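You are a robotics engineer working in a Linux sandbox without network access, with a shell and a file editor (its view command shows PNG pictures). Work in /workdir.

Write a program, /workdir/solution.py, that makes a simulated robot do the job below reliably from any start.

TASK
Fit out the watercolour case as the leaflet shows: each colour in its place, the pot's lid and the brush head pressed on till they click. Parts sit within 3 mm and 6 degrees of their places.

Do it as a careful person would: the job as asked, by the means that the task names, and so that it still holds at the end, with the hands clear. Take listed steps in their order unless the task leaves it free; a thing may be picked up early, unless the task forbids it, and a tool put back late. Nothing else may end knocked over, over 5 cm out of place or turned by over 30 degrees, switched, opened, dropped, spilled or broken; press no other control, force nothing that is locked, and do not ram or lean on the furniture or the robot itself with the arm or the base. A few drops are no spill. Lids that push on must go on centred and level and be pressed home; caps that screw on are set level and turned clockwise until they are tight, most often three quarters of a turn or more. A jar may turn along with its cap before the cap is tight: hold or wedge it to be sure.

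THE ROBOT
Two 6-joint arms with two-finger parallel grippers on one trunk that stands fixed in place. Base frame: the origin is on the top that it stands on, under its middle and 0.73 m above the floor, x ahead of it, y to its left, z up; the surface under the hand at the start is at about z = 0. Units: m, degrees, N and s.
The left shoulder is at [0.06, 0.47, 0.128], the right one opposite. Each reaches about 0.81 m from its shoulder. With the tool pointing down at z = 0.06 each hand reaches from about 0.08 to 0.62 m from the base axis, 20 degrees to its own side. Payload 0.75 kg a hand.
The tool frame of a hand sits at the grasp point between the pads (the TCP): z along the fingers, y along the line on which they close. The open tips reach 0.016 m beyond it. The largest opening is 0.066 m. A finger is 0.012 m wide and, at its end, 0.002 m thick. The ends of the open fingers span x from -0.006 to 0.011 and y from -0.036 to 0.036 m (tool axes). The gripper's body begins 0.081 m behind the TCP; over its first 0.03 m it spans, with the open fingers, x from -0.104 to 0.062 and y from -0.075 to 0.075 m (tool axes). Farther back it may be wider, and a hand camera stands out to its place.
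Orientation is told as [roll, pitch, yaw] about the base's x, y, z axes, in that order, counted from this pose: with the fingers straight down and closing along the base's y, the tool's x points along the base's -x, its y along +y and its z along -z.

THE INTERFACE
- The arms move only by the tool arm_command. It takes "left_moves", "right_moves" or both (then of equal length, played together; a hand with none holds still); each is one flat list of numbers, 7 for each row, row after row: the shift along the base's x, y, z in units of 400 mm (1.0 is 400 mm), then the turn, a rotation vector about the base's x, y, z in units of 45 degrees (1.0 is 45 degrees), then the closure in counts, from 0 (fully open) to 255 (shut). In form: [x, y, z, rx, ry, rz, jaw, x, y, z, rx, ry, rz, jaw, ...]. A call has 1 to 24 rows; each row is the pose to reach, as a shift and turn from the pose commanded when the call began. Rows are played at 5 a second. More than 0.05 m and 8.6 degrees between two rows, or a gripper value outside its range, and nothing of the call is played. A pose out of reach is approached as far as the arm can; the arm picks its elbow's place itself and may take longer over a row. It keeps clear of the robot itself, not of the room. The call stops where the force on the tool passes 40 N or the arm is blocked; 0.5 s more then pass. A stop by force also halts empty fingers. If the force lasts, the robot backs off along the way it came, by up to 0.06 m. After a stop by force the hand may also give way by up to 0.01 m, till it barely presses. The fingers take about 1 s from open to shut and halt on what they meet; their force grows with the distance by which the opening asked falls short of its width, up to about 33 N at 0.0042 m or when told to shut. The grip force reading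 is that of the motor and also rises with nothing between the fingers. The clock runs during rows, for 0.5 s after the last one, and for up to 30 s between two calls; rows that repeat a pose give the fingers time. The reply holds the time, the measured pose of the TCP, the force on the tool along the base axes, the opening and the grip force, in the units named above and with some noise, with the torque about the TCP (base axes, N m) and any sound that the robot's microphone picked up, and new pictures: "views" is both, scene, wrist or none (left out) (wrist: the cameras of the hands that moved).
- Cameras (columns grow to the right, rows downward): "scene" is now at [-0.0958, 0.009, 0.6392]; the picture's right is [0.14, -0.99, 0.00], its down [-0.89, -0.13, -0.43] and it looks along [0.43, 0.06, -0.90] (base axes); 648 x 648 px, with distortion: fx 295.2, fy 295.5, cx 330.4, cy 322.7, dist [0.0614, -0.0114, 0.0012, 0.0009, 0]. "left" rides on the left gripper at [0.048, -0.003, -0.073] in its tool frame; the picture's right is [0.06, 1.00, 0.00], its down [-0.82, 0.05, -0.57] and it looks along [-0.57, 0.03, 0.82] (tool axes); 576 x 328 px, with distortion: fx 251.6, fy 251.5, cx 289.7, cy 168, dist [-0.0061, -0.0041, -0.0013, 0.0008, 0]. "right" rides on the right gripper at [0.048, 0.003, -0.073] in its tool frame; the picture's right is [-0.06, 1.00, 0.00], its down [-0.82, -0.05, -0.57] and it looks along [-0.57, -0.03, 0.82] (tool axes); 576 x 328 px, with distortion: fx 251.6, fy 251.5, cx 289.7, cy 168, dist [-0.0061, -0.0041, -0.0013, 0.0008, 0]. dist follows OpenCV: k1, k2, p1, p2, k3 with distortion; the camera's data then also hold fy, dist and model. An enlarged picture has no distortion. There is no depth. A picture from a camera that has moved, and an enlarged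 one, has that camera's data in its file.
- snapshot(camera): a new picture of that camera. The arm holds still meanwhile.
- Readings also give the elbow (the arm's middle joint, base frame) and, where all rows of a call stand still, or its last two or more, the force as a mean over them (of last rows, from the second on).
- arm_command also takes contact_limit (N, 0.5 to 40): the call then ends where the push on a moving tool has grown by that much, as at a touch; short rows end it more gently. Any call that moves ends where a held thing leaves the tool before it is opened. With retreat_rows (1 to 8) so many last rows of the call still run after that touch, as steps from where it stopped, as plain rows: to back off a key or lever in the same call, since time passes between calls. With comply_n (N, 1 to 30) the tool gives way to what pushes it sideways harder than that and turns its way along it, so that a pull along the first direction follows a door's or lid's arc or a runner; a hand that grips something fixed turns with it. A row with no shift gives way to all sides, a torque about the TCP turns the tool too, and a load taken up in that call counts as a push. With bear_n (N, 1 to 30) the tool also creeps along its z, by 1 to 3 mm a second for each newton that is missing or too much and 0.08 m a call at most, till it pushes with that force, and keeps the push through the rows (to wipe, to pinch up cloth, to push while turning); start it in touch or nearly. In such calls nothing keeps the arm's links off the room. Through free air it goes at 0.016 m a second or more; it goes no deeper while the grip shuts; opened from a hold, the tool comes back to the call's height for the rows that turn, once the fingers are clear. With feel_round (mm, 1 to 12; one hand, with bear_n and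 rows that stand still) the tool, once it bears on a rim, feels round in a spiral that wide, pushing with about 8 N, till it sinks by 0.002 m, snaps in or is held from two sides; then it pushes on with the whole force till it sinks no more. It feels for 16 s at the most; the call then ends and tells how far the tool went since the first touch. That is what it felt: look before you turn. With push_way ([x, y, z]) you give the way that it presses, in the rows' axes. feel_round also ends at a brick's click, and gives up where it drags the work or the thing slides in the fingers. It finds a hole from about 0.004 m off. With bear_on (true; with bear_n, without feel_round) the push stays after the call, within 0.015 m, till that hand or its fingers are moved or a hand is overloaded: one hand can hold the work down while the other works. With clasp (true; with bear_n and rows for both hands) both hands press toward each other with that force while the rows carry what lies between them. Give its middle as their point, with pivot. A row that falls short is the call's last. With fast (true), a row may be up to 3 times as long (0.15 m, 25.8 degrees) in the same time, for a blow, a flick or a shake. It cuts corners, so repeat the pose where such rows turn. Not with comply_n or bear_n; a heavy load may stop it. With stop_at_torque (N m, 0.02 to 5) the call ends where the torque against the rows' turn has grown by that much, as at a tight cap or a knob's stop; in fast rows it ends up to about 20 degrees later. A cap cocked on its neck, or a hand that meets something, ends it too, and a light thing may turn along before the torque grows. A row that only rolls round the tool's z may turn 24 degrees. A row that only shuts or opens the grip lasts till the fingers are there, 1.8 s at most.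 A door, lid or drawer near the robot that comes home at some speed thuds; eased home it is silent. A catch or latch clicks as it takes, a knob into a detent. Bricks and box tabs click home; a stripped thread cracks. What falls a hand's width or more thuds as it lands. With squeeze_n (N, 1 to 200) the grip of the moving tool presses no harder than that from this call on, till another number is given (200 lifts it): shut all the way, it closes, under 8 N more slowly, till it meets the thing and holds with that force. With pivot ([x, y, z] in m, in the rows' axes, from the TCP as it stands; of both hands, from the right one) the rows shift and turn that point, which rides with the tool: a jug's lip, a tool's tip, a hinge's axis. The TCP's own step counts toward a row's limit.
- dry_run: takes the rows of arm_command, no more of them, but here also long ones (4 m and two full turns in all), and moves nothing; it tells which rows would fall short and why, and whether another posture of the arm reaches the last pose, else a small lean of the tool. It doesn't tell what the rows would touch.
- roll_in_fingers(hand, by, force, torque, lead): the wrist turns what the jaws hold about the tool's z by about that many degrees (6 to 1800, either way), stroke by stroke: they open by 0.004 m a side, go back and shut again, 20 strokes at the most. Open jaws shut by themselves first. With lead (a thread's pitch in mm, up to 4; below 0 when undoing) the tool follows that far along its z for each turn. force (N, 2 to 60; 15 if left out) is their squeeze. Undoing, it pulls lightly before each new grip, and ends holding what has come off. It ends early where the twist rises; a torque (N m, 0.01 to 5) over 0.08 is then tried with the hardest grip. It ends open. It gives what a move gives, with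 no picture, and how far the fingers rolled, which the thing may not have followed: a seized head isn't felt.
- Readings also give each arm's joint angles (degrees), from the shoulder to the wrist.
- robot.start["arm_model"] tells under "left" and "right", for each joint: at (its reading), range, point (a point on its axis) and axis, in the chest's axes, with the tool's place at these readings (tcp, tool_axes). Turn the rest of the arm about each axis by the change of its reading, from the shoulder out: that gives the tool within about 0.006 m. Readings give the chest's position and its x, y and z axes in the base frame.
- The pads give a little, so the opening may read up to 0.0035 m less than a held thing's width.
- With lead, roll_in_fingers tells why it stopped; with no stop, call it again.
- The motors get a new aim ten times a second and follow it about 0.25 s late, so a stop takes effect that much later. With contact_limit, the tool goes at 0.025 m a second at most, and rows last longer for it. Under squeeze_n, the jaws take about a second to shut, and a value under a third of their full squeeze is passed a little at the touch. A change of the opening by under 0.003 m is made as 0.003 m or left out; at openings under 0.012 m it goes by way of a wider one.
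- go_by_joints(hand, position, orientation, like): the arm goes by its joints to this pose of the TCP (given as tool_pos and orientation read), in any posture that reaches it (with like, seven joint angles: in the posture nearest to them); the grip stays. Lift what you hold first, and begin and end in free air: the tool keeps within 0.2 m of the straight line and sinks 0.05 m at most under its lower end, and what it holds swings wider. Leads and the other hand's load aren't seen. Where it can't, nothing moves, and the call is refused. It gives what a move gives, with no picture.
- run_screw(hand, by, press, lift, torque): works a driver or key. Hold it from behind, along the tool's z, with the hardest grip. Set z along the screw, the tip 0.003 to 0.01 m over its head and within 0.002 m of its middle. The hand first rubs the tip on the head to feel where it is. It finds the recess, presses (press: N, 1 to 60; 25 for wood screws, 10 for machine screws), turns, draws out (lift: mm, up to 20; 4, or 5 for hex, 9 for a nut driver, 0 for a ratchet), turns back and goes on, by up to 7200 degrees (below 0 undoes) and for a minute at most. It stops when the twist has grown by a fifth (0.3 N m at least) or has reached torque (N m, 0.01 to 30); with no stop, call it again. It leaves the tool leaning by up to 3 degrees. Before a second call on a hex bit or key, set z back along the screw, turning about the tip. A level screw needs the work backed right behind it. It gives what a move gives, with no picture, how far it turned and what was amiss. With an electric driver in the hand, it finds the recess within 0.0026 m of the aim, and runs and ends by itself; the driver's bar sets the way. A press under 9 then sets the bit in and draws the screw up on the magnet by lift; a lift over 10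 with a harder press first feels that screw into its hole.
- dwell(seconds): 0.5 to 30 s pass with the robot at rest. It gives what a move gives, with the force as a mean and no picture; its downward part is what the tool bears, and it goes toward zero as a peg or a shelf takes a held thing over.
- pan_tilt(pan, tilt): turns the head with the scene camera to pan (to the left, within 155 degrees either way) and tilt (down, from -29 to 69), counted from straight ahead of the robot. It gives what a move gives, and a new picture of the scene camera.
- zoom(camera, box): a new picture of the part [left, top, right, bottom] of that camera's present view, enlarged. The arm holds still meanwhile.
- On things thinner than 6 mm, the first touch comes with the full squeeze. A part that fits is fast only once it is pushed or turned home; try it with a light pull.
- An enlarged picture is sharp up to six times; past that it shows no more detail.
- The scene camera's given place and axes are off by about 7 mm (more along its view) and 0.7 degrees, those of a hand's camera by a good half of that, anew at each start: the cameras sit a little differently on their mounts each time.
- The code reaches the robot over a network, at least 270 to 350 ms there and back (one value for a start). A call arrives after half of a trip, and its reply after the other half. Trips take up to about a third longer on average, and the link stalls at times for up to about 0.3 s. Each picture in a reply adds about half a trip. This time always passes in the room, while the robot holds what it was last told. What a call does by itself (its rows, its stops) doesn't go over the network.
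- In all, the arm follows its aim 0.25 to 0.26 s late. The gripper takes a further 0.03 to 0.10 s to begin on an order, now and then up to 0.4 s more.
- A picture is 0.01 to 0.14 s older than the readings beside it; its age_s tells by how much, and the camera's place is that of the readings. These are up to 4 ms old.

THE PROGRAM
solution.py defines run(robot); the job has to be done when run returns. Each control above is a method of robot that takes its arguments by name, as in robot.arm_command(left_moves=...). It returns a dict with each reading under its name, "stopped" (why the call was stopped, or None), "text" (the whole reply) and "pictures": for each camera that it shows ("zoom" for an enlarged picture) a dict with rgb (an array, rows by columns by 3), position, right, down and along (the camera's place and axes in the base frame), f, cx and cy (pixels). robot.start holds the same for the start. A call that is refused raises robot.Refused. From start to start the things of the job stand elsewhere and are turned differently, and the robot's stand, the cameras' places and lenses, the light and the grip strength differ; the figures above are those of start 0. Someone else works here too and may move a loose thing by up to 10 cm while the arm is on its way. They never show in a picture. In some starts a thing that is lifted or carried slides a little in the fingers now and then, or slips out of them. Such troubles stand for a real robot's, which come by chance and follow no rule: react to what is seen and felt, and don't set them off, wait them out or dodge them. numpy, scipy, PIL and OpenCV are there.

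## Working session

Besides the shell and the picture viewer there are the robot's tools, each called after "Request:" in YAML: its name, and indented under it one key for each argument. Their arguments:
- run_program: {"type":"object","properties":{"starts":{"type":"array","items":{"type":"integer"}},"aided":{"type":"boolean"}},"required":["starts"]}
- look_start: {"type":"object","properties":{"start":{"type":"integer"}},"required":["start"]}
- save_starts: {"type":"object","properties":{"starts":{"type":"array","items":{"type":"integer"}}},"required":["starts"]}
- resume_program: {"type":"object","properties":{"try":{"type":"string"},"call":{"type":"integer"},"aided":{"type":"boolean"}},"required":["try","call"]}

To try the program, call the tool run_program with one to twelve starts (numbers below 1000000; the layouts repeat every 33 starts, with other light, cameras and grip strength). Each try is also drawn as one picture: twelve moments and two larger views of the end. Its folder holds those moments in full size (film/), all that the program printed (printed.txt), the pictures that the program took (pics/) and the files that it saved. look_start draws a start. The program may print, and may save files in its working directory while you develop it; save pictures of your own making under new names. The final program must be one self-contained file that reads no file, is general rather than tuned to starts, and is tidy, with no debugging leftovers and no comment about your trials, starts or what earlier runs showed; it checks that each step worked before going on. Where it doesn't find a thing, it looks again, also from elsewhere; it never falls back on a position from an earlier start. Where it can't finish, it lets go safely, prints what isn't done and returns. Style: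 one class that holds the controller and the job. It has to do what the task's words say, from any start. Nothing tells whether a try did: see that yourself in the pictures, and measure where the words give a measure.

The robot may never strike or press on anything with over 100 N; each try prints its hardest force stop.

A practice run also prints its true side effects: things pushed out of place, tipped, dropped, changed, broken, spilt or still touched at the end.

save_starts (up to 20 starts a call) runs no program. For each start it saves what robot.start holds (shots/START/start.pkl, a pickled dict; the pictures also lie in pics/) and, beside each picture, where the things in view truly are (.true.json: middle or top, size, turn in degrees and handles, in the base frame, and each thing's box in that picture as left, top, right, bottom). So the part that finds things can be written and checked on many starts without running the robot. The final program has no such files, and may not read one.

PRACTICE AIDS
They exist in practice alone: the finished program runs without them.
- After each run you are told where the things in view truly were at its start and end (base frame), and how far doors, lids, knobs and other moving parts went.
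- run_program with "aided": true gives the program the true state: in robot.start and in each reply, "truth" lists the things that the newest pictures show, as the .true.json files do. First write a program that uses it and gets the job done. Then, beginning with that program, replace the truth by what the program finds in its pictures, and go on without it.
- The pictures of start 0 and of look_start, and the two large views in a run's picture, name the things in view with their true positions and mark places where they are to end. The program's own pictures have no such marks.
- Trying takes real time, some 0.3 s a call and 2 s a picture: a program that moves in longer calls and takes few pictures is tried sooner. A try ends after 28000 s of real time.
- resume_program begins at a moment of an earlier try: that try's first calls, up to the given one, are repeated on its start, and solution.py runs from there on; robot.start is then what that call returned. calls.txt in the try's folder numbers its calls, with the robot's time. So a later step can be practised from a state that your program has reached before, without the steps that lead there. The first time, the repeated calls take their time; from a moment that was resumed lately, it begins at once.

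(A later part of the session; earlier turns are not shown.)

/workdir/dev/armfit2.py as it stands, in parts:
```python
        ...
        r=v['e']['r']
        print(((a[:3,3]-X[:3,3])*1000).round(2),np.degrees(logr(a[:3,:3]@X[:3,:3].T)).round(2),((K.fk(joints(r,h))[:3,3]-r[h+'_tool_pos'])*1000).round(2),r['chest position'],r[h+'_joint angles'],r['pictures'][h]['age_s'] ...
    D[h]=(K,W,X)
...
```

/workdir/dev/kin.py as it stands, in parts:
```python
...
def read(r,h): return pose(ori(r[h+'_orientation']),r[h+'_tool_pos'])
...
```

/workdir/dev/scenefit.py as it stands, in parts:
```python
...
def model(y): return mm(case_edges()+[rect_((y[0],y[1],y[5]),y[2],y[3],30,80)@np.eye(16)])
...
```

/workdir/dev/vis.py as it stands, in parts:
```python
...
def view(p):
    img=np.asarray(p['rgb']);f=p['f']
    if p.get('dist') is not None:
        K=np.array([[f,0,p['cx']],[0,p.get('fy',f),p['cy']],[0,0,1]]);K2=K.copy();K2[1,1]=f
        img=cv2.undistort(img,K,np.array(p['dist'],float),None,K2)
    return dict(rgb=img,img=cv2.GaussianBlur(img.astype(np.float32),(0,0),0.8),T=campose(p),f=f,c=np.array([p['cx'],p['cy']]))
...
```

View /tmp/a.png

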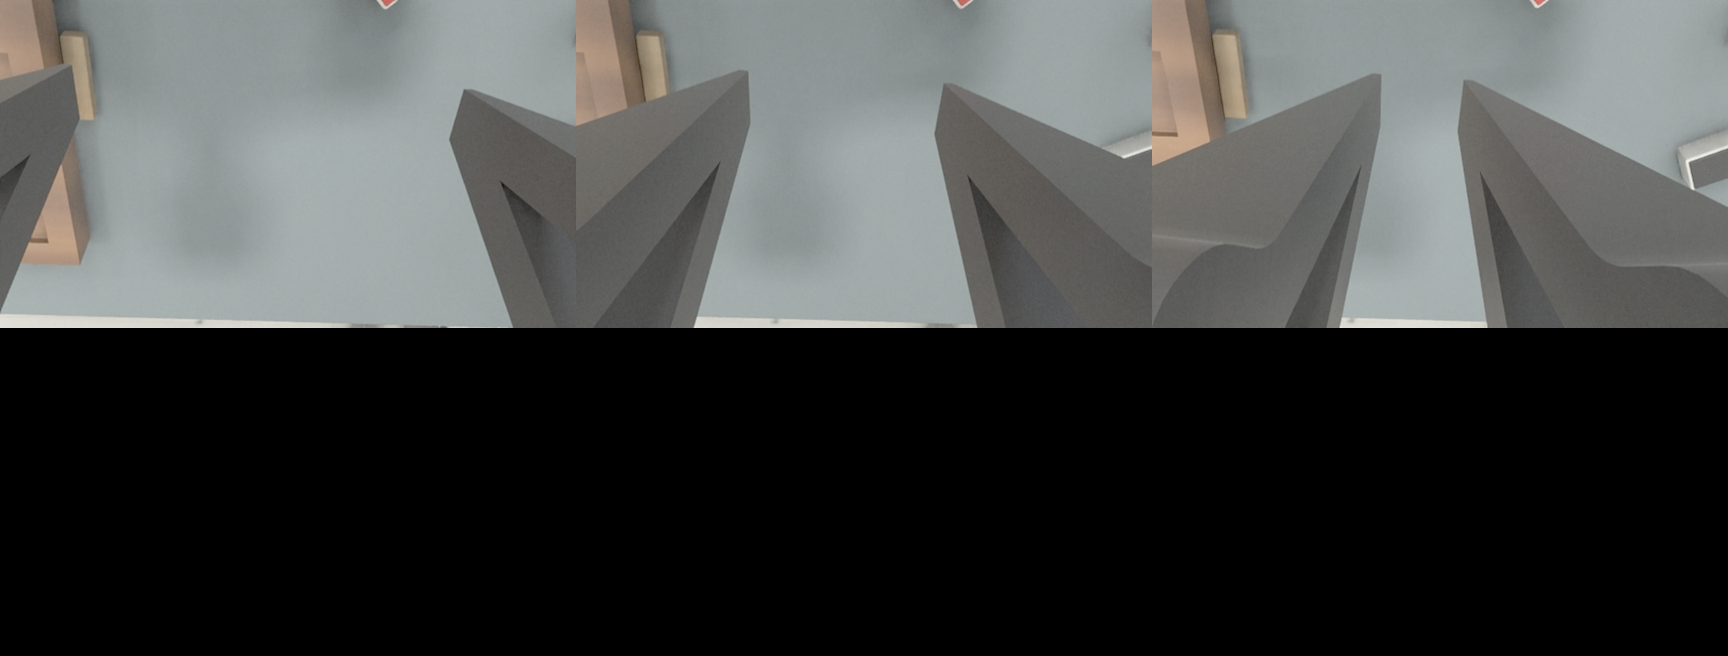

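View /tmp/b.png

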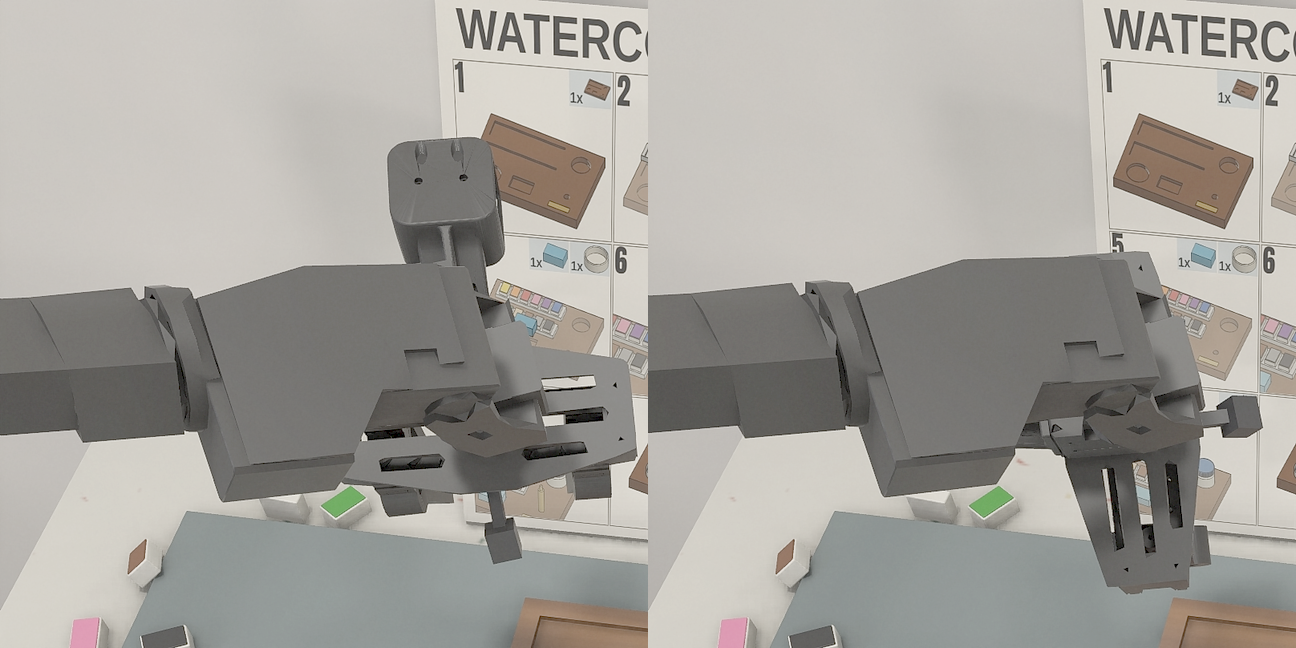

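```bash
mkdir -p /workdir/src; cd /workdir/src; cat > a_geom.py <<'E'
"""Fits out the watercolour case with two arms, a scene camera and two hand cameras.

Every part has an edge model that is searched for and fitted in enlarged pictures. Cameras and
arms are calibrated on the case. A part is measured just before it is gripped, again in the hand
together with its place, and once more after it is let go. Lengths are in mm, angles in radians.
"""
from types import SimpleNamespace

import cv2
import numpy as np
from numpy.lib.stride_tricks import sliding_window_view
from scipy.optimize import least_squares, linear_sum_assignment
from scipy.spatial.transform import Rotation

DEG = np.pi / 180
X, Y, Z = np.eye(3)


# ---------------------------------------------------------------- rigid motions

def unit(v):
    return v / (np.linalg.norm(v, axis=-1, keepdims=True) + 1e-12)


def rigid(rotation=np.eye(3), place=np.zeros(3)):
    """Poses (4 x 4) from rotation matrices and places; leading axes broadcast."""
    lead = np.broadcast_shapes(np.shape(rotation)[:-2], np.shape(place)[:-1])
    pose = np.zeros(lead + (4, 4))
    pose[..., :3, :3], pose[..., :3, 3], pose[..., 3, 3] = rotation, place, 1
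    return pose


def shift(place):
    return rigid(place=place)


def turn(axis, angle=1.0):
    """Poses turned by the rotation vectors axis * angle."""
    vector = np.asarray(axis, float) * np.asarray(angle, float)[..., None]
    matrices = Rotation.from_rotvec(vector.reshape(-1, 3)).as_matrix()
    return rigid(matrices.reshape(vector.shape + (3,)))


def inverse(pose):
    back = np.swapaxes(pose[..., :3, :3], -1, -2)
    return rigid(back, -(back @ pose[..., :3, 3:])[..., 0])


def spin(pose, vectors):
    return vectors @ np.swapaxes(pose[..., :3, :3], -1, -2)


def carry(pose, points):
    return spin(pose, points) + pose[..., None, :3, 3]


def nudged(pose, step):
    """The pose shifted by step[:3] and turned about its own origin by step[3:], in outer axes."""
    return rigid(turn(step[3:])[:3, :3] @ pose[:3, :3], pose[:3, 3] + step[:3])


def gap(pose, base):
    """The step that nudges base into pose."""
    rotation = Rotation.from_matrix(pose[:3, :3] @ base[:3, :3].T)
    return np.r_[pose[:3, 3] - base[:3, 3], rotation.as_rotvec()]


def angle_between(a, b):
    return np.arccos(np.clip((unit(a) * unit(b)).sum(-1), -1, 1))


def all_pairs(first, second):
    """Every pose of first followed by every pose of second."""
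    return (first.reshape(-1, 1, 4, 4) @ second.reshape(1, -1, 4, 4)).reshape(-1, 4, 4)


def grid(*axes):
    return np.stack(np.meshgrid(*axes, indexing="ij"), -1).reshape(-1, len(axes)).astype(float)


# ---------------------------------------------------------------- arm kinematics

def arm_links(model, chest):
    """Link sizes and joint ranges from the robot's arm model, for joints about z, y, y, z, y, z."""
    moving = [0, 1, 3, 4, 5, 6]
    points, axes = 1000 * np.array(model["point"])[moving], np.array(model["axis"])[moving]
    fore = points[4] - points[2]
    hand = 1000 * np.array(model["tcp"]) - points[4]
    signs = np.sign([axes[0, 2], 1, 1, axes[3] @ fore, 1, axes[5] @ hand])
    upper = points[2] - points[1]
    pitch = DEG * model["at"][1]
    upper_lean = np.arcsin(upper @ np.cross(axes[1], Z) / np.linalg.norm(upper)) - pitch
    return SimpleNamespace(
        shoulder=1000 * np.array(chest) + points[1], upper=np.linalg.norm(upper),
        upper_lean=upper_lean, fore=np.linalg.norm(fore), hand=np.linalg.norm(hand),
        limits=np.sort(DEG * np.array(model["range"])[moving] * signs[:, None]))


def forward(links, q):
    """Tool poses for joint angles q (..., 6)."""
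    q = np.moveaxis(np.asarray(q, float), -1, 0)
    waist = turn(Z, q[0])
    upper, fore = waist @ turn(Y, q[1] + links.upper_lean), waist @ turn(Y, q[1] + q[2])
    tool = fore @ turn(Z, q[3]) @ turn(Y, q[4]) @ turn(Z, q[5])
    tool[..., :3, 3] = (links.shoulder + links.upper * upper[..., :3, 2]
                        + links.fore * fore[..., :3, 2] + links.hand * tool[..., :3, 2])
    return tool


def backward(links, tool):
    """Joint angles with the elbow up and the wrist bent down; out of reach the arm is straight."""
    x, y, z = np.moveaxis(tool[..., :3, 3] - links.hand * tool[..., :3, 2] - links.shoulder, -1, 0)
    waist, out = np.arctan2(y, x), np.hypot(x, y)
    span, slope = np.hypot(out, z), np.arctan2(out, z)
    a, b = links.upper, links.fore
    upper = slope - np.arccos(np.clip((a * a + span ** 2 - b * b) / (2 * a * span), -1, 1))
    fore = slope + np.arccos(np.clip((b * b + span ** 2 - a * a) / (2 * b * span), -1, 1))
    w = turn(Y, -fore) @ turn(Z, -waist) @ tool
    shoulder = upper - links.upper_lean
    return np.stack([waist, shoulder, fore - shoulder, np.arctan2(w[..., 1, 2], w[..., 0, 2]),
                     np.arccos(np.clip(w[..., 2, 2], -1, 1)),
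                     np.arctan2(w[..., 2, 1], -w[..., 2, 0])], -1)

E
cat > b_shapes.py <<'E'

# ---------------------------------------------------------------- edge models
# A row of an edge table: point, direction, the normals of the two faces that meet there, radius
# of rounding, side and slope (for the outline of a round wall), weight, and polarity (1 where
# the inside of a loop is known to be darker).

def edge_rows(points, direction, faces, radius=0, side=0, slope=0, weight=1, polarity=0):
    vectors = [np.broadcast_to(v, points.shape) for v in (points, direction, *faces)]
    numbers = [np.broadcast_to(n, len(points)) for n in (radius, side, slope, weight, polarity)]
    return np.column_stack(vectors + numbers).astype(float)


def meeting_faces(kind, out):
    return {"flat": (Z, Z), "top": (Z, out), "foot": (-Z, out), "floor": (-out, -out)}[kind]


def line(a, b, count, faces=(Z, Z), **traits):
    a, b = np.array(a, float), np.array(b, float)
    along = (np.arange(count) + 0.9) / (count + 0.8)
    return edge_rows(a + along[:, None] * (b - a), unit(b - a), faces, **traits)


def frame(centre, size, counts, kind="flat", **traits):
    """A level rectangle, run through anticlockwise."""
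    corners = centre + np.array([[-1, -1, 0], [1, -1, 0], [1, 1, 0], [-1, 1, 0]]) * [*size, 0] / 2
    return np.vstack([line(corners[i], corners[(i + 1) % 4], counts[i % 2],
                           meeting_faces(kind, out), **traits)
                      for i, out in enumerate((-Y, X, Y, -X))])


def ring(centre, diameter, count, kind="flat", **traits):
    out = turn(Z, (np.arange(count) + 0.5) * 2 * np.pi / count)[:, :3, 0]
    return edge_rows(centre + out * diameter / 2, np.cross(Z, out), meeting_faces(kind, out),
                     **traits)


def cuboid(size, counts, radius=0, top_weight=1):
    x, y, z = np.array(size) - 2 * radius
    uprights = [line((a * x / 2, b * y / 2, radius), (a * x / 2, b * y / 2, radius + z), counts[2],
                     (a * X, b * Y), radius=radius) for a in (1, -1) for b in (1, -1)]
    return np.vstack([frame((radius + z) * Z, (x, y), counts, "top", radius=radius,
                            weight=top_weight),
                      frame(radius * Z, (x, y), counts, "foot", radius=radius), *uprights])


def wall(profile, count):
    """Both outlines of a round wall with this profile of (height, diameter) pairs."""
    rows, along = [], (np.arange(count) + 0.7) / (count + 0.4)
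    for (z0, d0), (z1, d1) in zip(profile, profile[1:]):
        rows += [edge_rows(np.outer(z0 + along * (z1 - z0), Z), Z, (Z, Z), side=side,
                           radius=(d0 + along * (d1 - d0)) / 2, slope=(d1 - d0) / (z1 - z0) / 2)
                 for side in (1, -1)]
    return np.vstack(rows)


def pocket(centre, size, depth, counts):
    """Rim and floor of a rectangular hollow or, if size is one number, of a round one."""
    loop = ring if np.isscalar(size) else frame
    return np.vstack([loop(np.array(centre, float), size, counts),
                      loop(centre - depth * Z, size, counts, "floor", weight=0.7)])


def outline(edges, eye):
    """Points, directions and weights (0 if unseen) of the edges for eyes in the model's frame."""
    point, direction, face_a, face_b = (edges[:, i:i + 3] for i in (0, 3, 6, 9))
    radius, side, slope, weight = edges[:, 12:16].T
    sight = eye[..., None, :] - point
    ray = unit(sight)
    facing_a, facing_b = (ray * face_a).sum(-1), (ray * face_b).sum(-1)
    crease = np.minimum(facing_a, facing_b) > 0
    middle, grazing = unit(face_a + face_b), unit(np.cross(direction, ray))
    grazing *= np.sign((grazing * middle).sum(-1))[..., None]
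    out = np.where(crease[..., None], middle, grazing)
    seen = weight * (np.maximum(facing_a, facing_b) > 0.03) * np.where(crease & (radius > 0), 0.2, 1)
    direction = np.broadcast_to(direction, out.shape).copy()
    k = side != 0
    if k.any():
        level = sight[..., k, :] * [1, 1, 0]
        cos = (slope[k] * sight[..., k, 2] + radius[k]) / (np.linalg.norm(level, axis=-1) + 1e-9)
        cos = np.clip(cos, -1, 1)[..., None]
        out[..., k, :] = unit(level) * cos + np.cross(Z, unit(level)) * side[k, None] * np.sqrt(1 - cos ** 2)
        direction[..., k, :] = Z + slope[k, None] * out[..., k, :]
        seen[..., k] = weight[k] * (np.abs(cos[..., 0]) < 0.9)
    return point + radius[:, None] * out, direction, seen


def shape(name, size, edges, is_round=False):
    """A model whose origin is the middle of its bounding box; edges are given from its foot."""
    edges = np.vstack(edges)
    edges[:, 2] -= size[2] / 2
    return SimpleNamespace(name=name, half=np.array(size) / 2, edges=edges, is_round=is_round)


CELL_PITCH, CELL_DEPTH = 26.0, 4.5
BOARD = shape("board", (320, 820, 12), [frame(12 * Z, (320, 820), (10, 24))])
CASE = shape("case", (189.8, 271.5, 22), [
    cuboid((189.8, 271.5, 22), (20, 28, 1)),
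    pocket((60.8, 38.2, 22), (40, 168.6), 4.7, (6, 22)),
    pocket((0.7, 38.2, 22), (40, 168.6), 4.7, (6, 22)),
    pocket((-57.7, 88.5, 22), 51.6, 6.2, 28),
    pocket((-57.8, 12.1, 22), (34.2, 52.3), 7, (6, 9)),
    pocket((52.7, -92.5, 22), 43.1, 11.5, 28),
    ring((-42.6, -92.6, 22), 12.6, 14),
    frame((-77.6, -85.6, 22), (14.3, 50.5), (3, 8))])
PAN = shape("pan", (20, 31, 14), [
    cuboid((20, 31, 13.6), (6, 9, 4), radius=1.2, top_weight=0.5),
    frame(14 * Z, (17.8, 28.7), (6, 9), polarity=1)])
CARRIER = shape("carrier", (166, 38, 12), [
    cuboid((166, 38, 12), (28, 8, 2)),
    *[pocket(((i - 2.5) * CELL_PITCH, 0, 12), (21.6, 32.8), CELL_DEPTH, (3, 4)) for i in range(6)]])
DISH = shape("dish", (50, 50, 18), [
    ring(18 * Z, 50, 32, "top"), pocket((0, 0, 18), 43.9, 14, 32), ring(0 * Z, 50, 32, "foot"),
    wall([(0, 50), (18, 50)], 3)], True)
BLOCK = shape("block", (50, 32, 22), [cuboid((50, 32, 22), (12, 8, 5), radius=3.1)])
POT = shape("pot", (42, 42, 45), [
    ring(45 * Z, 35, 28, "top"), ring(45 * Z, 31, 28, polarity=1),
    ring(2 * Z, 38, 28, "foot", radius=2), wall([(3, 42), (30, 42)], 7)], True)
LID = shape("lid", (41, 41, 12), [
    ring(11 * Z, 39, 36, "top", radius=1), ring(0 * Z, 41, 36, "foot"),
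    wall([(0, 41), (11, 41)], 3)], True)
HANDLE = shape("handle", (12, 12, 81), [
    wall([(0, 12), (70, 12)], 16), ring(70 * Z, 12, 14, "top"), ring(0 * Z, 12, 12, "foot"),
    wall([(71, 6), (80, 6)], 3), ring(81 * Z, 3.8, 6, "top")], True)
HEAD = shape("head", (12, 12, 57.6), [
    wall([(0, 12), (17.6, 12), (32.7, 7.7)], 5), ring(0 * Z, 12, 16, "foot"),
    wall([(32.7, 7.7), (38.7, 8.4), (44.7, 7), (50.7, 4.4), (57.6, 0.6)], 2)], True)
STAND = shape("stand", (40, 40, 15.5), [cuboid((40, 40, 15.5), (8, 8, 2)), ring(15.5 * Z, 14, 12)])

E
cat > c_vision.py <<'E'

# ---------------------------------------------------------------- pictures

def camera_pose(picture):
    axes = np.column_stack([picture["right"], picture["down"], picture["along"]])
    return rigid(Rotation.from_matrix(axes).as_matrix(), 1000 * np.array(picture["position"]))


def make_view(picture, pose):
    rgb = np.asarray(picture["rgb"], np.float32)
    return SimpleNamespace(rgb=rgb, smooth=cv2.GaussianBlur(rgb, (0, 0), 0.7), pose=pose,
                           f=picture["f"], centre=np.array([picture["cx"], picture["cy"]]),
                           free=np.ones(rgb.shape[:2], np.uint8))


def project(view, points):
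    local = (points - view.pose[:3, 3]) @ view.pose[:3, :3]
    return view.f * local[..., :2] / np.maximum(local[..., 2:], 1) + view.centre


def sample(image, pixels):
    flat = pixels.reshape(-1, 2).astype(np.float32)
    padded = np.resize(flat, (len(flat) // 256 + 1, 256, 2))
    values = cv2.remap(image, padded, None, cv2.INTER_LINEAR, borderMode=cv2.BORDER_REPLICATE)
    return values.reshape(-1, 3)[:len(flat)].reshape(pixels.shape[:-1] + (3,))


def in_sight(view, pixels):
    height, width = view.free.shape
    column, row = np.moveaxis(np.clip(pixels, 0, [width - 1, height - 1]).astype(int), -1, 0)
    inside = (column > 2) & (row > 2) & (column < width - 3) & (row < height - 3)
    return inside & (view.free[row, column] > 0)


def covered(points, eye, things):
    """Which points lie in or behind any of these things."""
    hidden = np.zeros(points.shape[:-1], bool)
    for thing in things:
        to_thing, half = inverse(thing.pose), thing.shape.half + [0.4, 0.4, -0.3]
        start = spin(to_thing, points) + to_thing[:3, 3]
        way = spin(to_thing, eye - points) + 1e-9
        ends = (-half - start) / way, (half - start) / way
        enter, leave = np.minimum(*ends).max(-1), np.maximum(*ends).min(-1)
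        if thing.shape.is_round:
            nearest = -(start * way)[..., :2].sum(-1) / (way[..., :2] ** 2).sum(-1)
            closest = start + way * np.clip(nearest, np.maximum(enter, 0), leave)[..., None]
            leave = np.where(np.hypot(closest[..., 0], closest[..., 1]) < half[0], leave, -1)
        hidden |= np.maximum(enter, 0) < np.minimum(leave, 1)
    return hidden


def visible_edges(view, thing, others):
    """World points, pixels, picture normals, weights and polarities of the edges in sight."""
    eye = view.pose[:3, 3]
    points, directions, weights = outline(thing.shape.edges, (inverse(thing.pose) @ view.pose)[:3, 3])
    points, directions = carry(thing.pose, points), spin(thing.pose, directions)
    pixels = project(view, points)
    tangents = unit(project(view, points + 0.1 * directions) - pixels)
    keep = (weights > 0) & in_sight(view, pixels)
    keep[keep] = ~covered(points[keep], eye, [other for other in others if other is not thing])
    normals = tangents[:, ::-1] * [-1, 1]
    return SimpleNamespace(points=points[keep], pixels=pixels[keep], normals=normals[keep],
                           weights=weights[keep], polarity=thing.shape.edges[keep, 16],
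                           share=weights[keep].sum() / max(weights.sum(), 1e-9))


def seek_edges(view, edges, reach):
    """Offset along its normal (pixels) and strength of the picture's edge nearest to each point."""
    steps = np.arange(-reach - 2, reach + 3)
    normals = edges.normals[:, None, None]
    patch = (edges.pixels[:, None, None] + normals * steps[:, None, None]
             + normals[..., ::-1] * [1, -1] * np.array([-2, -0.7, 0.7, 2])[:, None])
    profile = sample(view.smooth, patch).mean(2)
    change = (profile[:, 2:] - profile[:, :-2]) / 2
    strength = np.sqrt((change ** 2).mean(2))
    before, here, after = strength[:, :-2], strength[:, 1:-1], strength[:, 2:]
    peak = (here >= before) & (here > after)
    peak &= change[:, 1:-1].sum(2) * edges.polarity[:, None] >= 0
    merit = peak * here / (here + 3) * np.exp(-0.5 * (steps[2:-2] / (0.6 * reach)) ** 2)
    best = np.arange(len(merit)), merit.argmax(1)
    bend = np.minimum(before[best] - 2 * here[best] + after[best], -1e-6)
    offset = steps[2:-2][best[1]] + np.clip(0.5 * (before[best] - after[best]) / bend, -0.5, 0.5)
    return offset, here[best] * peak[best]


def pixels_per_mm(view, place):
    return view.f / max((place - view.pose[:3, 3]) @ view.pose[:3, 2], 1)


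def leeway(lengths, degrees, axes=np.eye(4)):
    """Weights of a pose's prior, from the expected errors along and about the given axes."""
    spread = np.r_[np.broadcast_to(lengths, 3), DEG * np.broadcast_to(degrees, 3)]
    return np.kron(np.eye(2), axes[:3, :3].T) / spread[:, None]


def fit(view, priors, others=(), camera=None, reaches=(4, 3, 2, 2)):
    """Moves things, and the camera if it has a prior, till their edges lie on the picture's.

    priors is a list of (thing, leeway); a thing whose leeway is None stays. Each thing gets
    .match, the share of its visible edges that were found, and .share, the share in sight.
    """
    things = [thing for thing, _ in priors]
    loose = [(item, prior, item.pose) for item, prior in [*priors, (view, camera)]
             if prior is not None]
    for reach in reaches:
        slopes, offsets, weights = [], [], []
        for thing in things:
            edges = visible_edges(view, thing, others)
            offset, strength = seek_edges(view, edges, reach)
            local = (edges.points - view.pose[:3, 3]) @ view.pose[:3, :3]
            pull = np.column_stack([edges.normals, -(edges.normals * local[:, :2]).sum(1) / local[:, 2]])
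            pull = spin(view.pose, pull * view.f / local[:, 2:])
            slopes.append(np.hstack([
                np.hstack([pull, np.cross(edges.points - item.pose[:3, 3], pull)])
                * ((item is thing) - (item is view)) for item, _, _ in loose]))
            offsets.append(offset)
            weights.append(edges.weights * strength ** 2 / (strength ** 2 + 2))
        slopes, offsets, weights = np.vstack(slopes), np.hstack(offsets), np.hstack(weights)
        held = np.zeros((slopes.shape[1],) * 2)
        for i, (_, prior, _) in enumerate(loose):
            held[6 * i:6 * i + 6, 6 * i:6 * i + 6] = prior.T @ prior
        drift = np.hstack([gap(item.pose, start) for item, _, start in loose])
        step = np.zeros(len(drift))
        for scale in (0.5 * reach, 0.3 * reach, 0.2 * reach, 0.2 * reach):
            robust = slopes.T * weights / (1 + ((offsets - slopes @ step) / scale) ** 2)
            step = np.linalg.solve(robust @ slopes + held, robust @ offsets - held @ drift)
        for i, (item, _, _) in enumerate(loose):
            item.pose = nudged(item.pose, step[6 * i:6 * i + 6])
    for thing in things:
        edges = visible_edges(view, thing, others)
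        tolerance = 0.6 + 0.12 * pixels_per_mm(view, thing.pose[:3, 3])
        offset, strength = seek_edges(view, edges, 2)
        found = np.exp(-0.5 * (offset / tolerance) ** 2) * strength ** 2 / (strength ** 2 + 1)
        thing.match = found @ edges.weights / (edges.weights.sum() + 1)
        thing.share = edges.share


def edge_maps(view, plane, cells, cell):
    """Edge strength (0 to 1) in eight directions on a square grid of a plane, 2 * cells + 1 wide."""
    fine = max(1, round(cell * pixels_per_mm(view, plane[:3, 3]) / 1.2))
    pitch, width = cell / fine, 2 * cells * fine + 1
    on_plane = np.array([[pitch, 0, -cells * cell], [0, pitch, -cells * cell], [0, 0, 0], [0, 0, 1]])
    lens = np.array([[view.f, 0, view.centre[0]], [0, view.f, view.centre[1]], [0, 0, 1]])
    warp = lens @ (inverse(view.pose) @ plane @ on_plane)[:3]
    image, free = (cv2.warpPerspective(source, warp, (width, width),
                                       flags=cv2.INTER_LINEAR | cv2.WARP_INVERSE_MAP)
                   for source in (view.smooth, view.free))
    free = cv2.erode(free, np.ones((5, 5), np.uint8))
    dx, dy = cv2.Sobel(image, -1, 1, 0, scale=1 / 8), cv2.Sobel(image, -1, 0, 1, scale=1 / 8)
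    mean = np.full((1, 3), 1 / 3, np.float32)
    xx, xy, yy = (cv2.blur(cv2.transform(a, mean), (3, 3)) for a in (dx * dx, dx * dy, dy * dy))
    maps = []
    for angle in np.arange(8) * np.pi / 8:
        cos, sin = float(np.cos(angle)), float(np.sin(angle))
        along = np.maximum(xx * cos ** 2 + 2 * xy * cos * sin + yy * sin ** 2, 0)
        clear = np.maximum(np.sqrt(np.maximum(xx + yy - along, 0)) - 1.3 * np.sqrt(along), 0)
        strength = np.where(free > 0, clear / (clear + 1.5), np.float32(0.2))
        maps.append(cv2.GaussianBlur(strength, (0, 0), 0.45 * fine)[::fine, ::fine])
    return np.array(maps)


def search(view, model, poses, plane, extent, cell, others=(), count=48):
    """Slides each pose within a plane, by up to extent either way, and scores its edges.

    Returns the best score at each shift, the number of the pose that has it, and the shifts.
    """
    eye = view.pose[:3, 3]
    points, directions, weights = outline(model.edges, (inverse(poses) @ view.pose)[:, :3, 3])
    points, directions = carry(poses, points), spin(poses, directions)
    weights = weights * ~covered(points, eye, others)
    total = np.cumsum(weights + 1e-9, axis=1)
    marks = (np.arange(count) + 0.5) / count * total[:, -1:]
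    chosen = np.arange(len(poses))[:, None], (total[:, None] < marks[..., None]).sum(2)
    source = (inverse(plane) @ view.pose)[:3, 3]
    spots = []
    for p in points[chosen], points[chosen] + 0.1 * directions[chosen]:
        ray = carry(inverse(plane), p) - source
        spots.append((source - ray * source[2] / ray[..., 2:])[..., :2] / cell)
    tangent = spots[1] - spots[0]
    sector = np.round(np.arctan2(tangent[..., 1], tangent[..., 0]) * 8 / np.pi).astype(int) % 8
    spot, slide = np.clip(np.round(spots[0]), -250, 250).astype(int), int(np.ceil(extent / cell))
    margin = np.abs(spot).max()
    maps = (1000 * edge_maps(view, plane, slide + margin, cell)).astype(np.uint16)
    span = 2 * slide + 1
    windows = sliding_window_view(maps, (span, span), axis=(1, 2))
    scores = np.array([windows[k, s[:, 1] + margin, s[:, 0] + margin].sum(0, dtype=np.uint16)
                       for k, s in zip(sector, spot)])
    steps = cell * np.arange(-slide, slide + 1)
    shifts = steps[None, :, None] * plane[:3, 0] + steps[:, None, None] * plane[:3, 1]
    return scores / (1000 * count), shifts


def align(view, thing, extent, yaws=(0,), depths=(0,), others=()):
    """Moves a thing across the line of sight, along it and about its own z to its best match."""
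    place = thing.pose[:3, 3]
    ray = unit(place - view.pose[:3, 3])
    across = unit(np.cross(view.pose[:3, 1], ray))
    plane = rigid(np.column_stack([across, np.cross(ray, across), ray]), place)
    poses = all_pairs(shift(np.outer(depths, ray)) @ thing.pose, turn(Z, DEG * np.array(yaws)))
    cell = max(1.2 / pixels_per_mm(view, place), extent / 30)
    scores, shifts = search(view, thing.shape, poses, plane, extent, cell,
                            [other for other in others if other is not thing], 64)
    best = np.unravel_index(scores.argmax(), scores.shape)
    thing.pose = shift(shifts[best[1:]]) @ poses[best[0]]
    return scores[best]

E
cat > ../build.sh <<'E'
#!/bin/bash
cd /workdir; cat src/[a-z]_*.py > main.py
E
chmod +x ../build.sh; ../build.sh; cd ..; python - <<'E'
import pickle,main as m,numpy as np
np.set_printoptions(precision=3,suppress=True,linewidth=150)
from scipy.spatial.transform import Rotation as Rot
for i in (0,5):
  s=pickle.load(open(f'shots/{i}/start.pkl','rb'))
  for h in('left','right'):
    L=m.arm_links(s['arm_model'][h],s['chest position']);print(L)
    T=m.rigid(Rot.from_euler('xyz',s[h+'_orientation'],degrees=True).as_matrix()@np.diag([-1,1,-1]),1000*np.array(s[h+'_tool_pos']))
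    q=m.backward(L,T);print(q/m.DEG,s[h+'_joint angles'],m.gap(m.forward(L,q),T))
print({k:v for k,v in s['pictures']['scene'].items() if k!='rgb'})
import json
print(json.load(open('runs/008_start0/pics/001_zoom.json')))
print(open('runs/008_start0/calls.txt').read()[:1500])
E
ls runs/008_start0/pics; cat runs/008_start0/pics/00[0-5]*{scene,zoom}.json
```

```text
namespace(shoulder=array([ 60.1, 470.2, 128.1]), upper=np.float64(305.8719666788704), upper_lean=np.float64(0.19590249986297303), fore=np.float64(300.0213659058302), hand=np.float64(199.7385040496699), limits=array([[-3.054,  3.054],
       [-1.815,  1.222],
       [ 0.035,  3.107],
       [-3.054,  3.054],
       [-1.833,  2.199],
       [-3.054,  3.054]]))
[-16.79   -7.779  85.524   0.099 103.328 -16.665] [16.7, -7.7, 0.0, 85.5, 0.0, 103.4, 16.6] [-0.  0.  0.  0.  0.  0.]
namespace(shoulder=array([  60.1, -469.8,  128.1]), upper=np.float64(305.8534289492273), upper_lean=np.float64(0.19587372471195585), fore=np.float64(300.06727578994685), hand=np.float64(199.7427095040017), limits=array([[-3.054,  3.054],
       [-1.815,  1.222],
       [ 0.035,  3.107],
       [-3.054,  3.054],
       [-1.833,  2.199],
       [-3.054,  3.054]]))
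[ 0.2   -3.724 99.353 -0.106 85.471 -0.292] [0.3, -3.7, 0.0, 99.3, -0.1, 85.5, -0.2] [-0.  0.  0.  0. -0. -0.]
namespace(shoulder=array([ 60. , 470. , 127.9]), upper=np.float64(305.9001634520649), upper_lean=np.float64(0.19601449214037525), fore=np.float64(299.9238736746377), hand=np.float64(199.72924172489115), limits=array([[-3.054,  3.054],
       [-1.815,  1.222],
       [ 0.035,  3.107],
       [-3.054,  3.054],
       [-1.833,  2.199],
       [-3.054,  3.054]]))
[-16.596 -11.27   88.244   0.132 104.002 -16.462] [16.6, -11.3, 0.0, 88.3, -0.1, 104.0, 16.5] [ 0.  0. -0. -0. -0.  0.]
namespace(shoulder=array([  60. , -470. ,  127.9]), upper=np.float64(305.824312310189), upper_lean=np.float64(0.19588373366243628), fore=np.float64(300.07772326515675), hand=np.float64(199.75056946101554), limits=array([[-3.054,  3.054],
       [-1.815,  1.222],
       [ 0.035,  3.107],
       [-3.054,  3.054],
       [-1.833,  2.199],
       [-3.054,  3.054]]))
[ 63.998  44.002  21.784   0.15  115.51   63.555] [64.0, 44.1, 0.0, 21.6, 0.2, 115.6, 63.5] [ 0. -0.  0. -0.  0. -0.]
{'position': array([-0.095,  0.024,  0.643]), 'right': array([ 0.339, -0.941,  0.   ]), 'down': array([-0.825, -0.297, -0.481]), 'along': array([ 0.453,  0.163, -0.877]), 'f': 243.8, 'cx': 330.4, 'cy': 322.7, 'fy': 244.0, 'dist': array([ 0.061, -0.011,  0.001,  0.001,  0.   ]), 'model': 'radial', 'age_s': 0.05}
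000_left.json
000_left.png
000_right.json
000_right.png
000_scene.json
000_scene.png
003_zoom.json
003_zoom.png
007_zoom.json
007_zoom.png
010_zoom.json
010_zoom.png
011_zoom.json
011_zoom.png
012_zoom.json
012_zoom.png
014_zoom.json
014_zoom.png
{"position": [-0.0958, 0.009, 0.6392], "right": [0.1388, -0.9903, 0.0], "down": [-0.894, -0.1253, -0.4302], "along": [0.426, 0.0597, -0.9027], "f": 295.2, "cx": 330.4, "cy": 322.7, "fy": 295.5, "dist": [0.0614, -0.0114, 0.0012, 0.0009, 0], "model": "radial", "age_s": 0.042}{"position": [-0.0958, 0.009, 0.6392], "right": [0.1388, -0.9903, 0.0], "down": [-0.894, -0.1253, -0.4302], "along": [0.426, 0.0597, -0.9027], "f": 1153.1, "cx": 725.5, "cy": 995.5, "age_s": 0.047}Traceback (most recent call last):
  File "<stdin>", line 12, in <module>
FileNotFoundError: [Errno 2] No such file or directory: 'runs/008_start0/pics/001_zoom.json'
```

```bash
cd /workdir; ls runs/004_start0 runs/005_start0; head -c 5000 runs/005_start0/printed.txt; echo; head -c 2500 runs/004_start0/printed.txt; head -20 runs/005_start0/calls.txt
```

```text
runs/004_start0:
calls.txt
film
film.png
log.pkl
pics
printed.txt
solution.py

runs/005_start0:
calls.txt
film
film.png
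log.pkl
pics
printed.txt
solution.py
one mean [-2.39 -0.04  0.31  0.45 -0.4   0.55 -0.46 -0.32  0.63] sd [1.33 0.94 1.33 0.18 0.17 0.31 0.07 0.26 0.24]
two mean [-3.14 -1.1   1.13  0.6  -0.34  0.29 -0.42 -0.09  0.73] sd [0.66 0.87 1.02 0.05 0.19 0.27 0.09 0.15 0.13]
slow mean [-3.44 -1.52  1.57  0.67 -0.41  0.31 -0.44 -0.16  0.74] sd [0.73 0.53 1.07 0.09 0.09 0.25 0.1  0.21 0.14]
dither mean [-1.97  2.54 -6.29  0.26  0.25  0.87 -0.58 -0.24  0.48] sd [1.31 0.79 2.17 0.13 0.11 0.31 0.09 0.23 0.09]
dither2 mean [-2.2   2.1  -5.13  0.3   0.15  0.78 -0.54 -0.19  0.43] sd [0.85 0.74 0.93 0.07 0.19 0.26 0.1  0.27 0.13]

[0.3549, 0.3816, 0.2974]
{'stopped': None, 'text': 'every row is in reach', 'every row is in reach': '', 'pictures': {}}
 [0. 0. 0.] 1.4 [0.3552, 0.3815, 0.2974] [0.3, 1.0, -0.1] [16.7, -7.7, 0.0, 85.5, 0.0, 103.3, 16.6] [0.6, -1.0, 1.8] 0.35
t: 1.4
left_tool_pos: [0.3552, 0.3815, 0.2974]
left_orientation: [0.3, 1.0, -0.1]
left_contact_force: [0.6, -1.0, 1.8]
left_mean force: [1.23, -0.38, 1.18]
left_moment: [0.05, 0.06, 0.04]
left_width: 0.0661
left_grip_force: 0.2
left_joint angles: [16.7, -7.7, 0.0, 85.5, 0.0, 103.3, 16.6]
left_elbow: [0.078, 0.465, 0.4329]
right_tool_pos: [0.3948, -0.4689, 0.2023]
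right_orientation: [-0.1, 1.2, 0.5]
right_contact_force: [-2.7, 0.8, -1.4]
right_mean force: [-2.45, 0.28, -0.89]
right_moment: [-0.05, -0.11, 0.0]
right_width: 0.0661
right_grip_force: 0.1
right_joint angles: [0.3, -3.7, 0.0, 99.3, -0.1, 85.5, -0.2]
right_elbow: [0.0999, -0.4701, 0.431]
left joints allow a turn about the tool's z of: [190.0, -150.0]
chest position: [0.0001, 0.0002, 0.1281]
chest axes: [[1.0, 0.0, 0.0], [0.0, 1.0, 0.0], [0.0, 0.0, 1.0]]
head pan, tilt: [8.0, 64.5]
big [ 0.   -0.25 -0.17] 4.6 [0.3536, 0.1366, 0.1247] [1.2, 1.0, -0.2] [48.7, 19.7, 0.0, 83.0, 0.0, 78.9, 48.4] [-5.6, 6.8, -1.6] 0.95
zero [0. 0. 0.] 5.6 [0.354, 0.1361, 0.1246] [1.2, 1.0, -0.1] [48.7, 19.8, 0.0, 82.9, 0.0, 78.9, 48.5] [-5.8, 6.7, -0.9] 0.3
zero [0. 0. 0.] 7.7 [0.3541, 0.1358, 0.125] [1.1, 1.0, -0.1] [48.7, 19.8, 0.0, 82.8, 0.0, 78.9, 48.5] [-4.7, 5.3, -1.1] 0.73
ax0 [0.001 0.    0.   ] 8.7 [0.3541, 0.1357, 0.1251] [1.1, 0.9, -0.1] [48.7, 19.8, 0.0, 82.8, 0.0, 78.9, 48.5] [-4.9, 5.7, -0.4] 0.29
ax0 [0.001 0.    0.   ] 9.7 [0.3548, 0.1349, 0.1247] [1.0, 0.8, -0.1] [48.7, 19.9, 0.0, 82.8, 0.0, 78.7, 48.5] [-3.4, 5.2, -0.6] 0.28
ax0 [0.001 0.    0.   ] 10.8 [0.3548, 0.1349, 0.124] [1.1, 0.9, -0.1] [48.7, 20.0, 0.0, 82.7, 0.0, 78.8, 48.5] [-5.8, 6.8, -1.7] 0.29
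ax0 [0.001 0.    0.   ] 11.8 [0.3551, 0.1347, 0.1235] [1.1, 0.9, -0.1] [48.7, 20.1, 0.0, 82.6, 0.0, 78.8, 48.5] [-5.7, 6.3, -1.6] 0.51
ax0 [0.001 0.    1 2.5 s arm_command
2 3.5 s arm_command
3 5.2 s arm_command
4 6.2 s arm_command
5 8.1 s arm_command
6 9.1 s arm_command
7 10.8 s arm_command
8 11.8 s arm_command
9 13.4 s arm_command
10 14.5 s arm_command
11 16.1 s arm_command
12 17.2 s arm_command
13 18.8 s arm_command
14 19.9 s arm_command
15 21.5 s arm_command
16 22.6 s arm_command
17 24.3 s arm_command
18 25.3 s arm_command
19 27.2 s arm_command
20 28.3 s arm_command
```

```bash
cd /workdir; python - <<'E'
import pickle,main as m,numpy as np,sys
sys.path.insert(0,'dev')
import kin
np.set_printoptions(precision=2,suppress=True,linewidth=170)
d=pickle.load(open('runs/006_start0/log.pkl','rb'))
s=d['start']
def mm(T):T=T.copy();T[:3,3]*=1000;return T
for h in('left','right'):
    L=m.arm_links(s['arm_model'][h],s['chest position']);prev=None;rows=[]
    for e in d['log']:
        if e['h']!=h or 'zoom' in e:continue
        qc=m.backward(L,mm(e['cmd']));q=m.backward(L,mm(kin.read(e['r'],h)))
        if prev is not None: rows.append(np.r_[qc,q,qc-prev])
        prev=qc
    R=np.array(rows);lag=(R[:,:6]-R[:,6:12])/m.DEG;dq=R[:,12:]/m.DEG;q=R[:,6:12]
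    T=m.forward(L,q)
    rad=np.c_[np.cos(q[:,0]),np.sin(q[:,0]),0*q[:,0]]
    tz=(T[:,:3,2]*rad).sum(1);tx=(T[:,:3,0]*rad).sum(1)
    fa=(m.turn(m.Z,q[:,0])@m.turn(m.Y,q[:,1]+q[:,2]))
    ax=[None,None,None,fa[:,:3,2],(fa@m.turn(m.Z,q[:,3]))[:,:3,1],T[:,:3,2]]
    for j in range(6):
        F=[np.sign(dq[:,j]),np.ones(len(q))]
        if j==1:F+=[np.sin(q[:,1]+.196),np.sin(q[:,1]+q[:,2]),tz]
        if j==2:F+=[np.sin(q[:,1]+q[:,2]),tz]
        if j>2:F+=[(np.cross(T[:,:3,k],m.Z)*ax[j]).sum(1) for k in(0,2)]
        F=np.array(F).T;k=np.abs(dq[:,j])>2.5
        c=np.linalg.lstsq(F[k],lag[k,j],rcond=1e-3)[0]
        print(h,j,k.sum(),c,'res',(lag[k,j]-F[k]@c).std().round(3))
E
```

```text
left 0 35 [ 0.23 -0.12] res 0.356
left 1 30 [ 0.48  5.99 -0.96 -6.08 -0.56] res 0.3
left 2 28 [ 0.36 -6.64  6.35  0.99] res 0.432
left 3 30 [0.19 0.19 0.95 0.34] res 0.195
left 4 32 [-0.1  -0.69  1.01  0.5 ] res 0.338
left 5 38 [ 0.25  0.03 -1.09  0.  ] res 0.477
right 0 33 [ 0.17 -0.01] res 0.267
right 1 38 [ 0.62  6.66 -2.11 -5.84 -2.28] res 0.384
right 2 37 [ 0.09 -3.02  2.22  2.77] res 0.835
right 3 33 [ 0.14 -0.04  1.45  0.51] res 0.209
right 4 33 [ 0.09 -1.48  2.11  0.07] res 0.294
right 5 39 [ 0.3   0.1  -2.13  0.  ] res 0.437
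```

```bash
cd /workdir; cat > solution.py <<'E'
import sys,pickle
sys.path.insert(0,'/workdir')
from main import *
DOWN=np.diag([-1.,1,-1])
def run(robot):
    s=robot.start;h='left';L=arm_links(s['arm_model'][h],s['chest position'])
    def rd(r): return rigid(Rotation.from_euler('xyz',r[h+'_orientation'],degrees=True).as_matrix()@DOWN,1000*np.array(r[h+'_tool_pos']))
    log=[];st=SimpleNamespace(q=None)
    def play(Q,tag):
        B=forward(L,st.q);rows=[]
        for q in Q:
            g=gap(forward(L,q),B);rows+=list(g[:3]/400)+list(g[3:]/DEG/45)+[0]
        r=robot.arm_command(left_moves=[float(x) for x in rows],views='none');st.q=Q[-1]
        log.append((tag,st.q,backward(L,rd(r)),r['left_contact_force'],r['t']));return r
    for P in ([380,130,140],):
        r=robot.go_by_joints(hand=h,position=[p/1000 for p in P],orientation=[0,0,0]);print(r['text'])
        q0=backward(L,rigid(DOWN,P));st.q=q0;log.append(('abs',q0,backward(L,rd(r)),r['left_contact_force'],r['t']))
        for a in np.r_[np.arange(0,2,.1),np.arange(2,-2,-.1),np.arange(-2,1,.1)]:
            play([q0+a*DEG],'stair')
        rng=np.random.default_rng(0)
        for n in(1,3,8):
          for k in range(14):
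            q=q0+rng.uniform(-2,2,6)*DEG
            play([st.q+(q-st.q)*(i+1)/n for i in range(n)]+[q],f'ramp{n}')
    pickle.dump(log,open('log.pkl','wb'))
E
```

```text
(no output)
```

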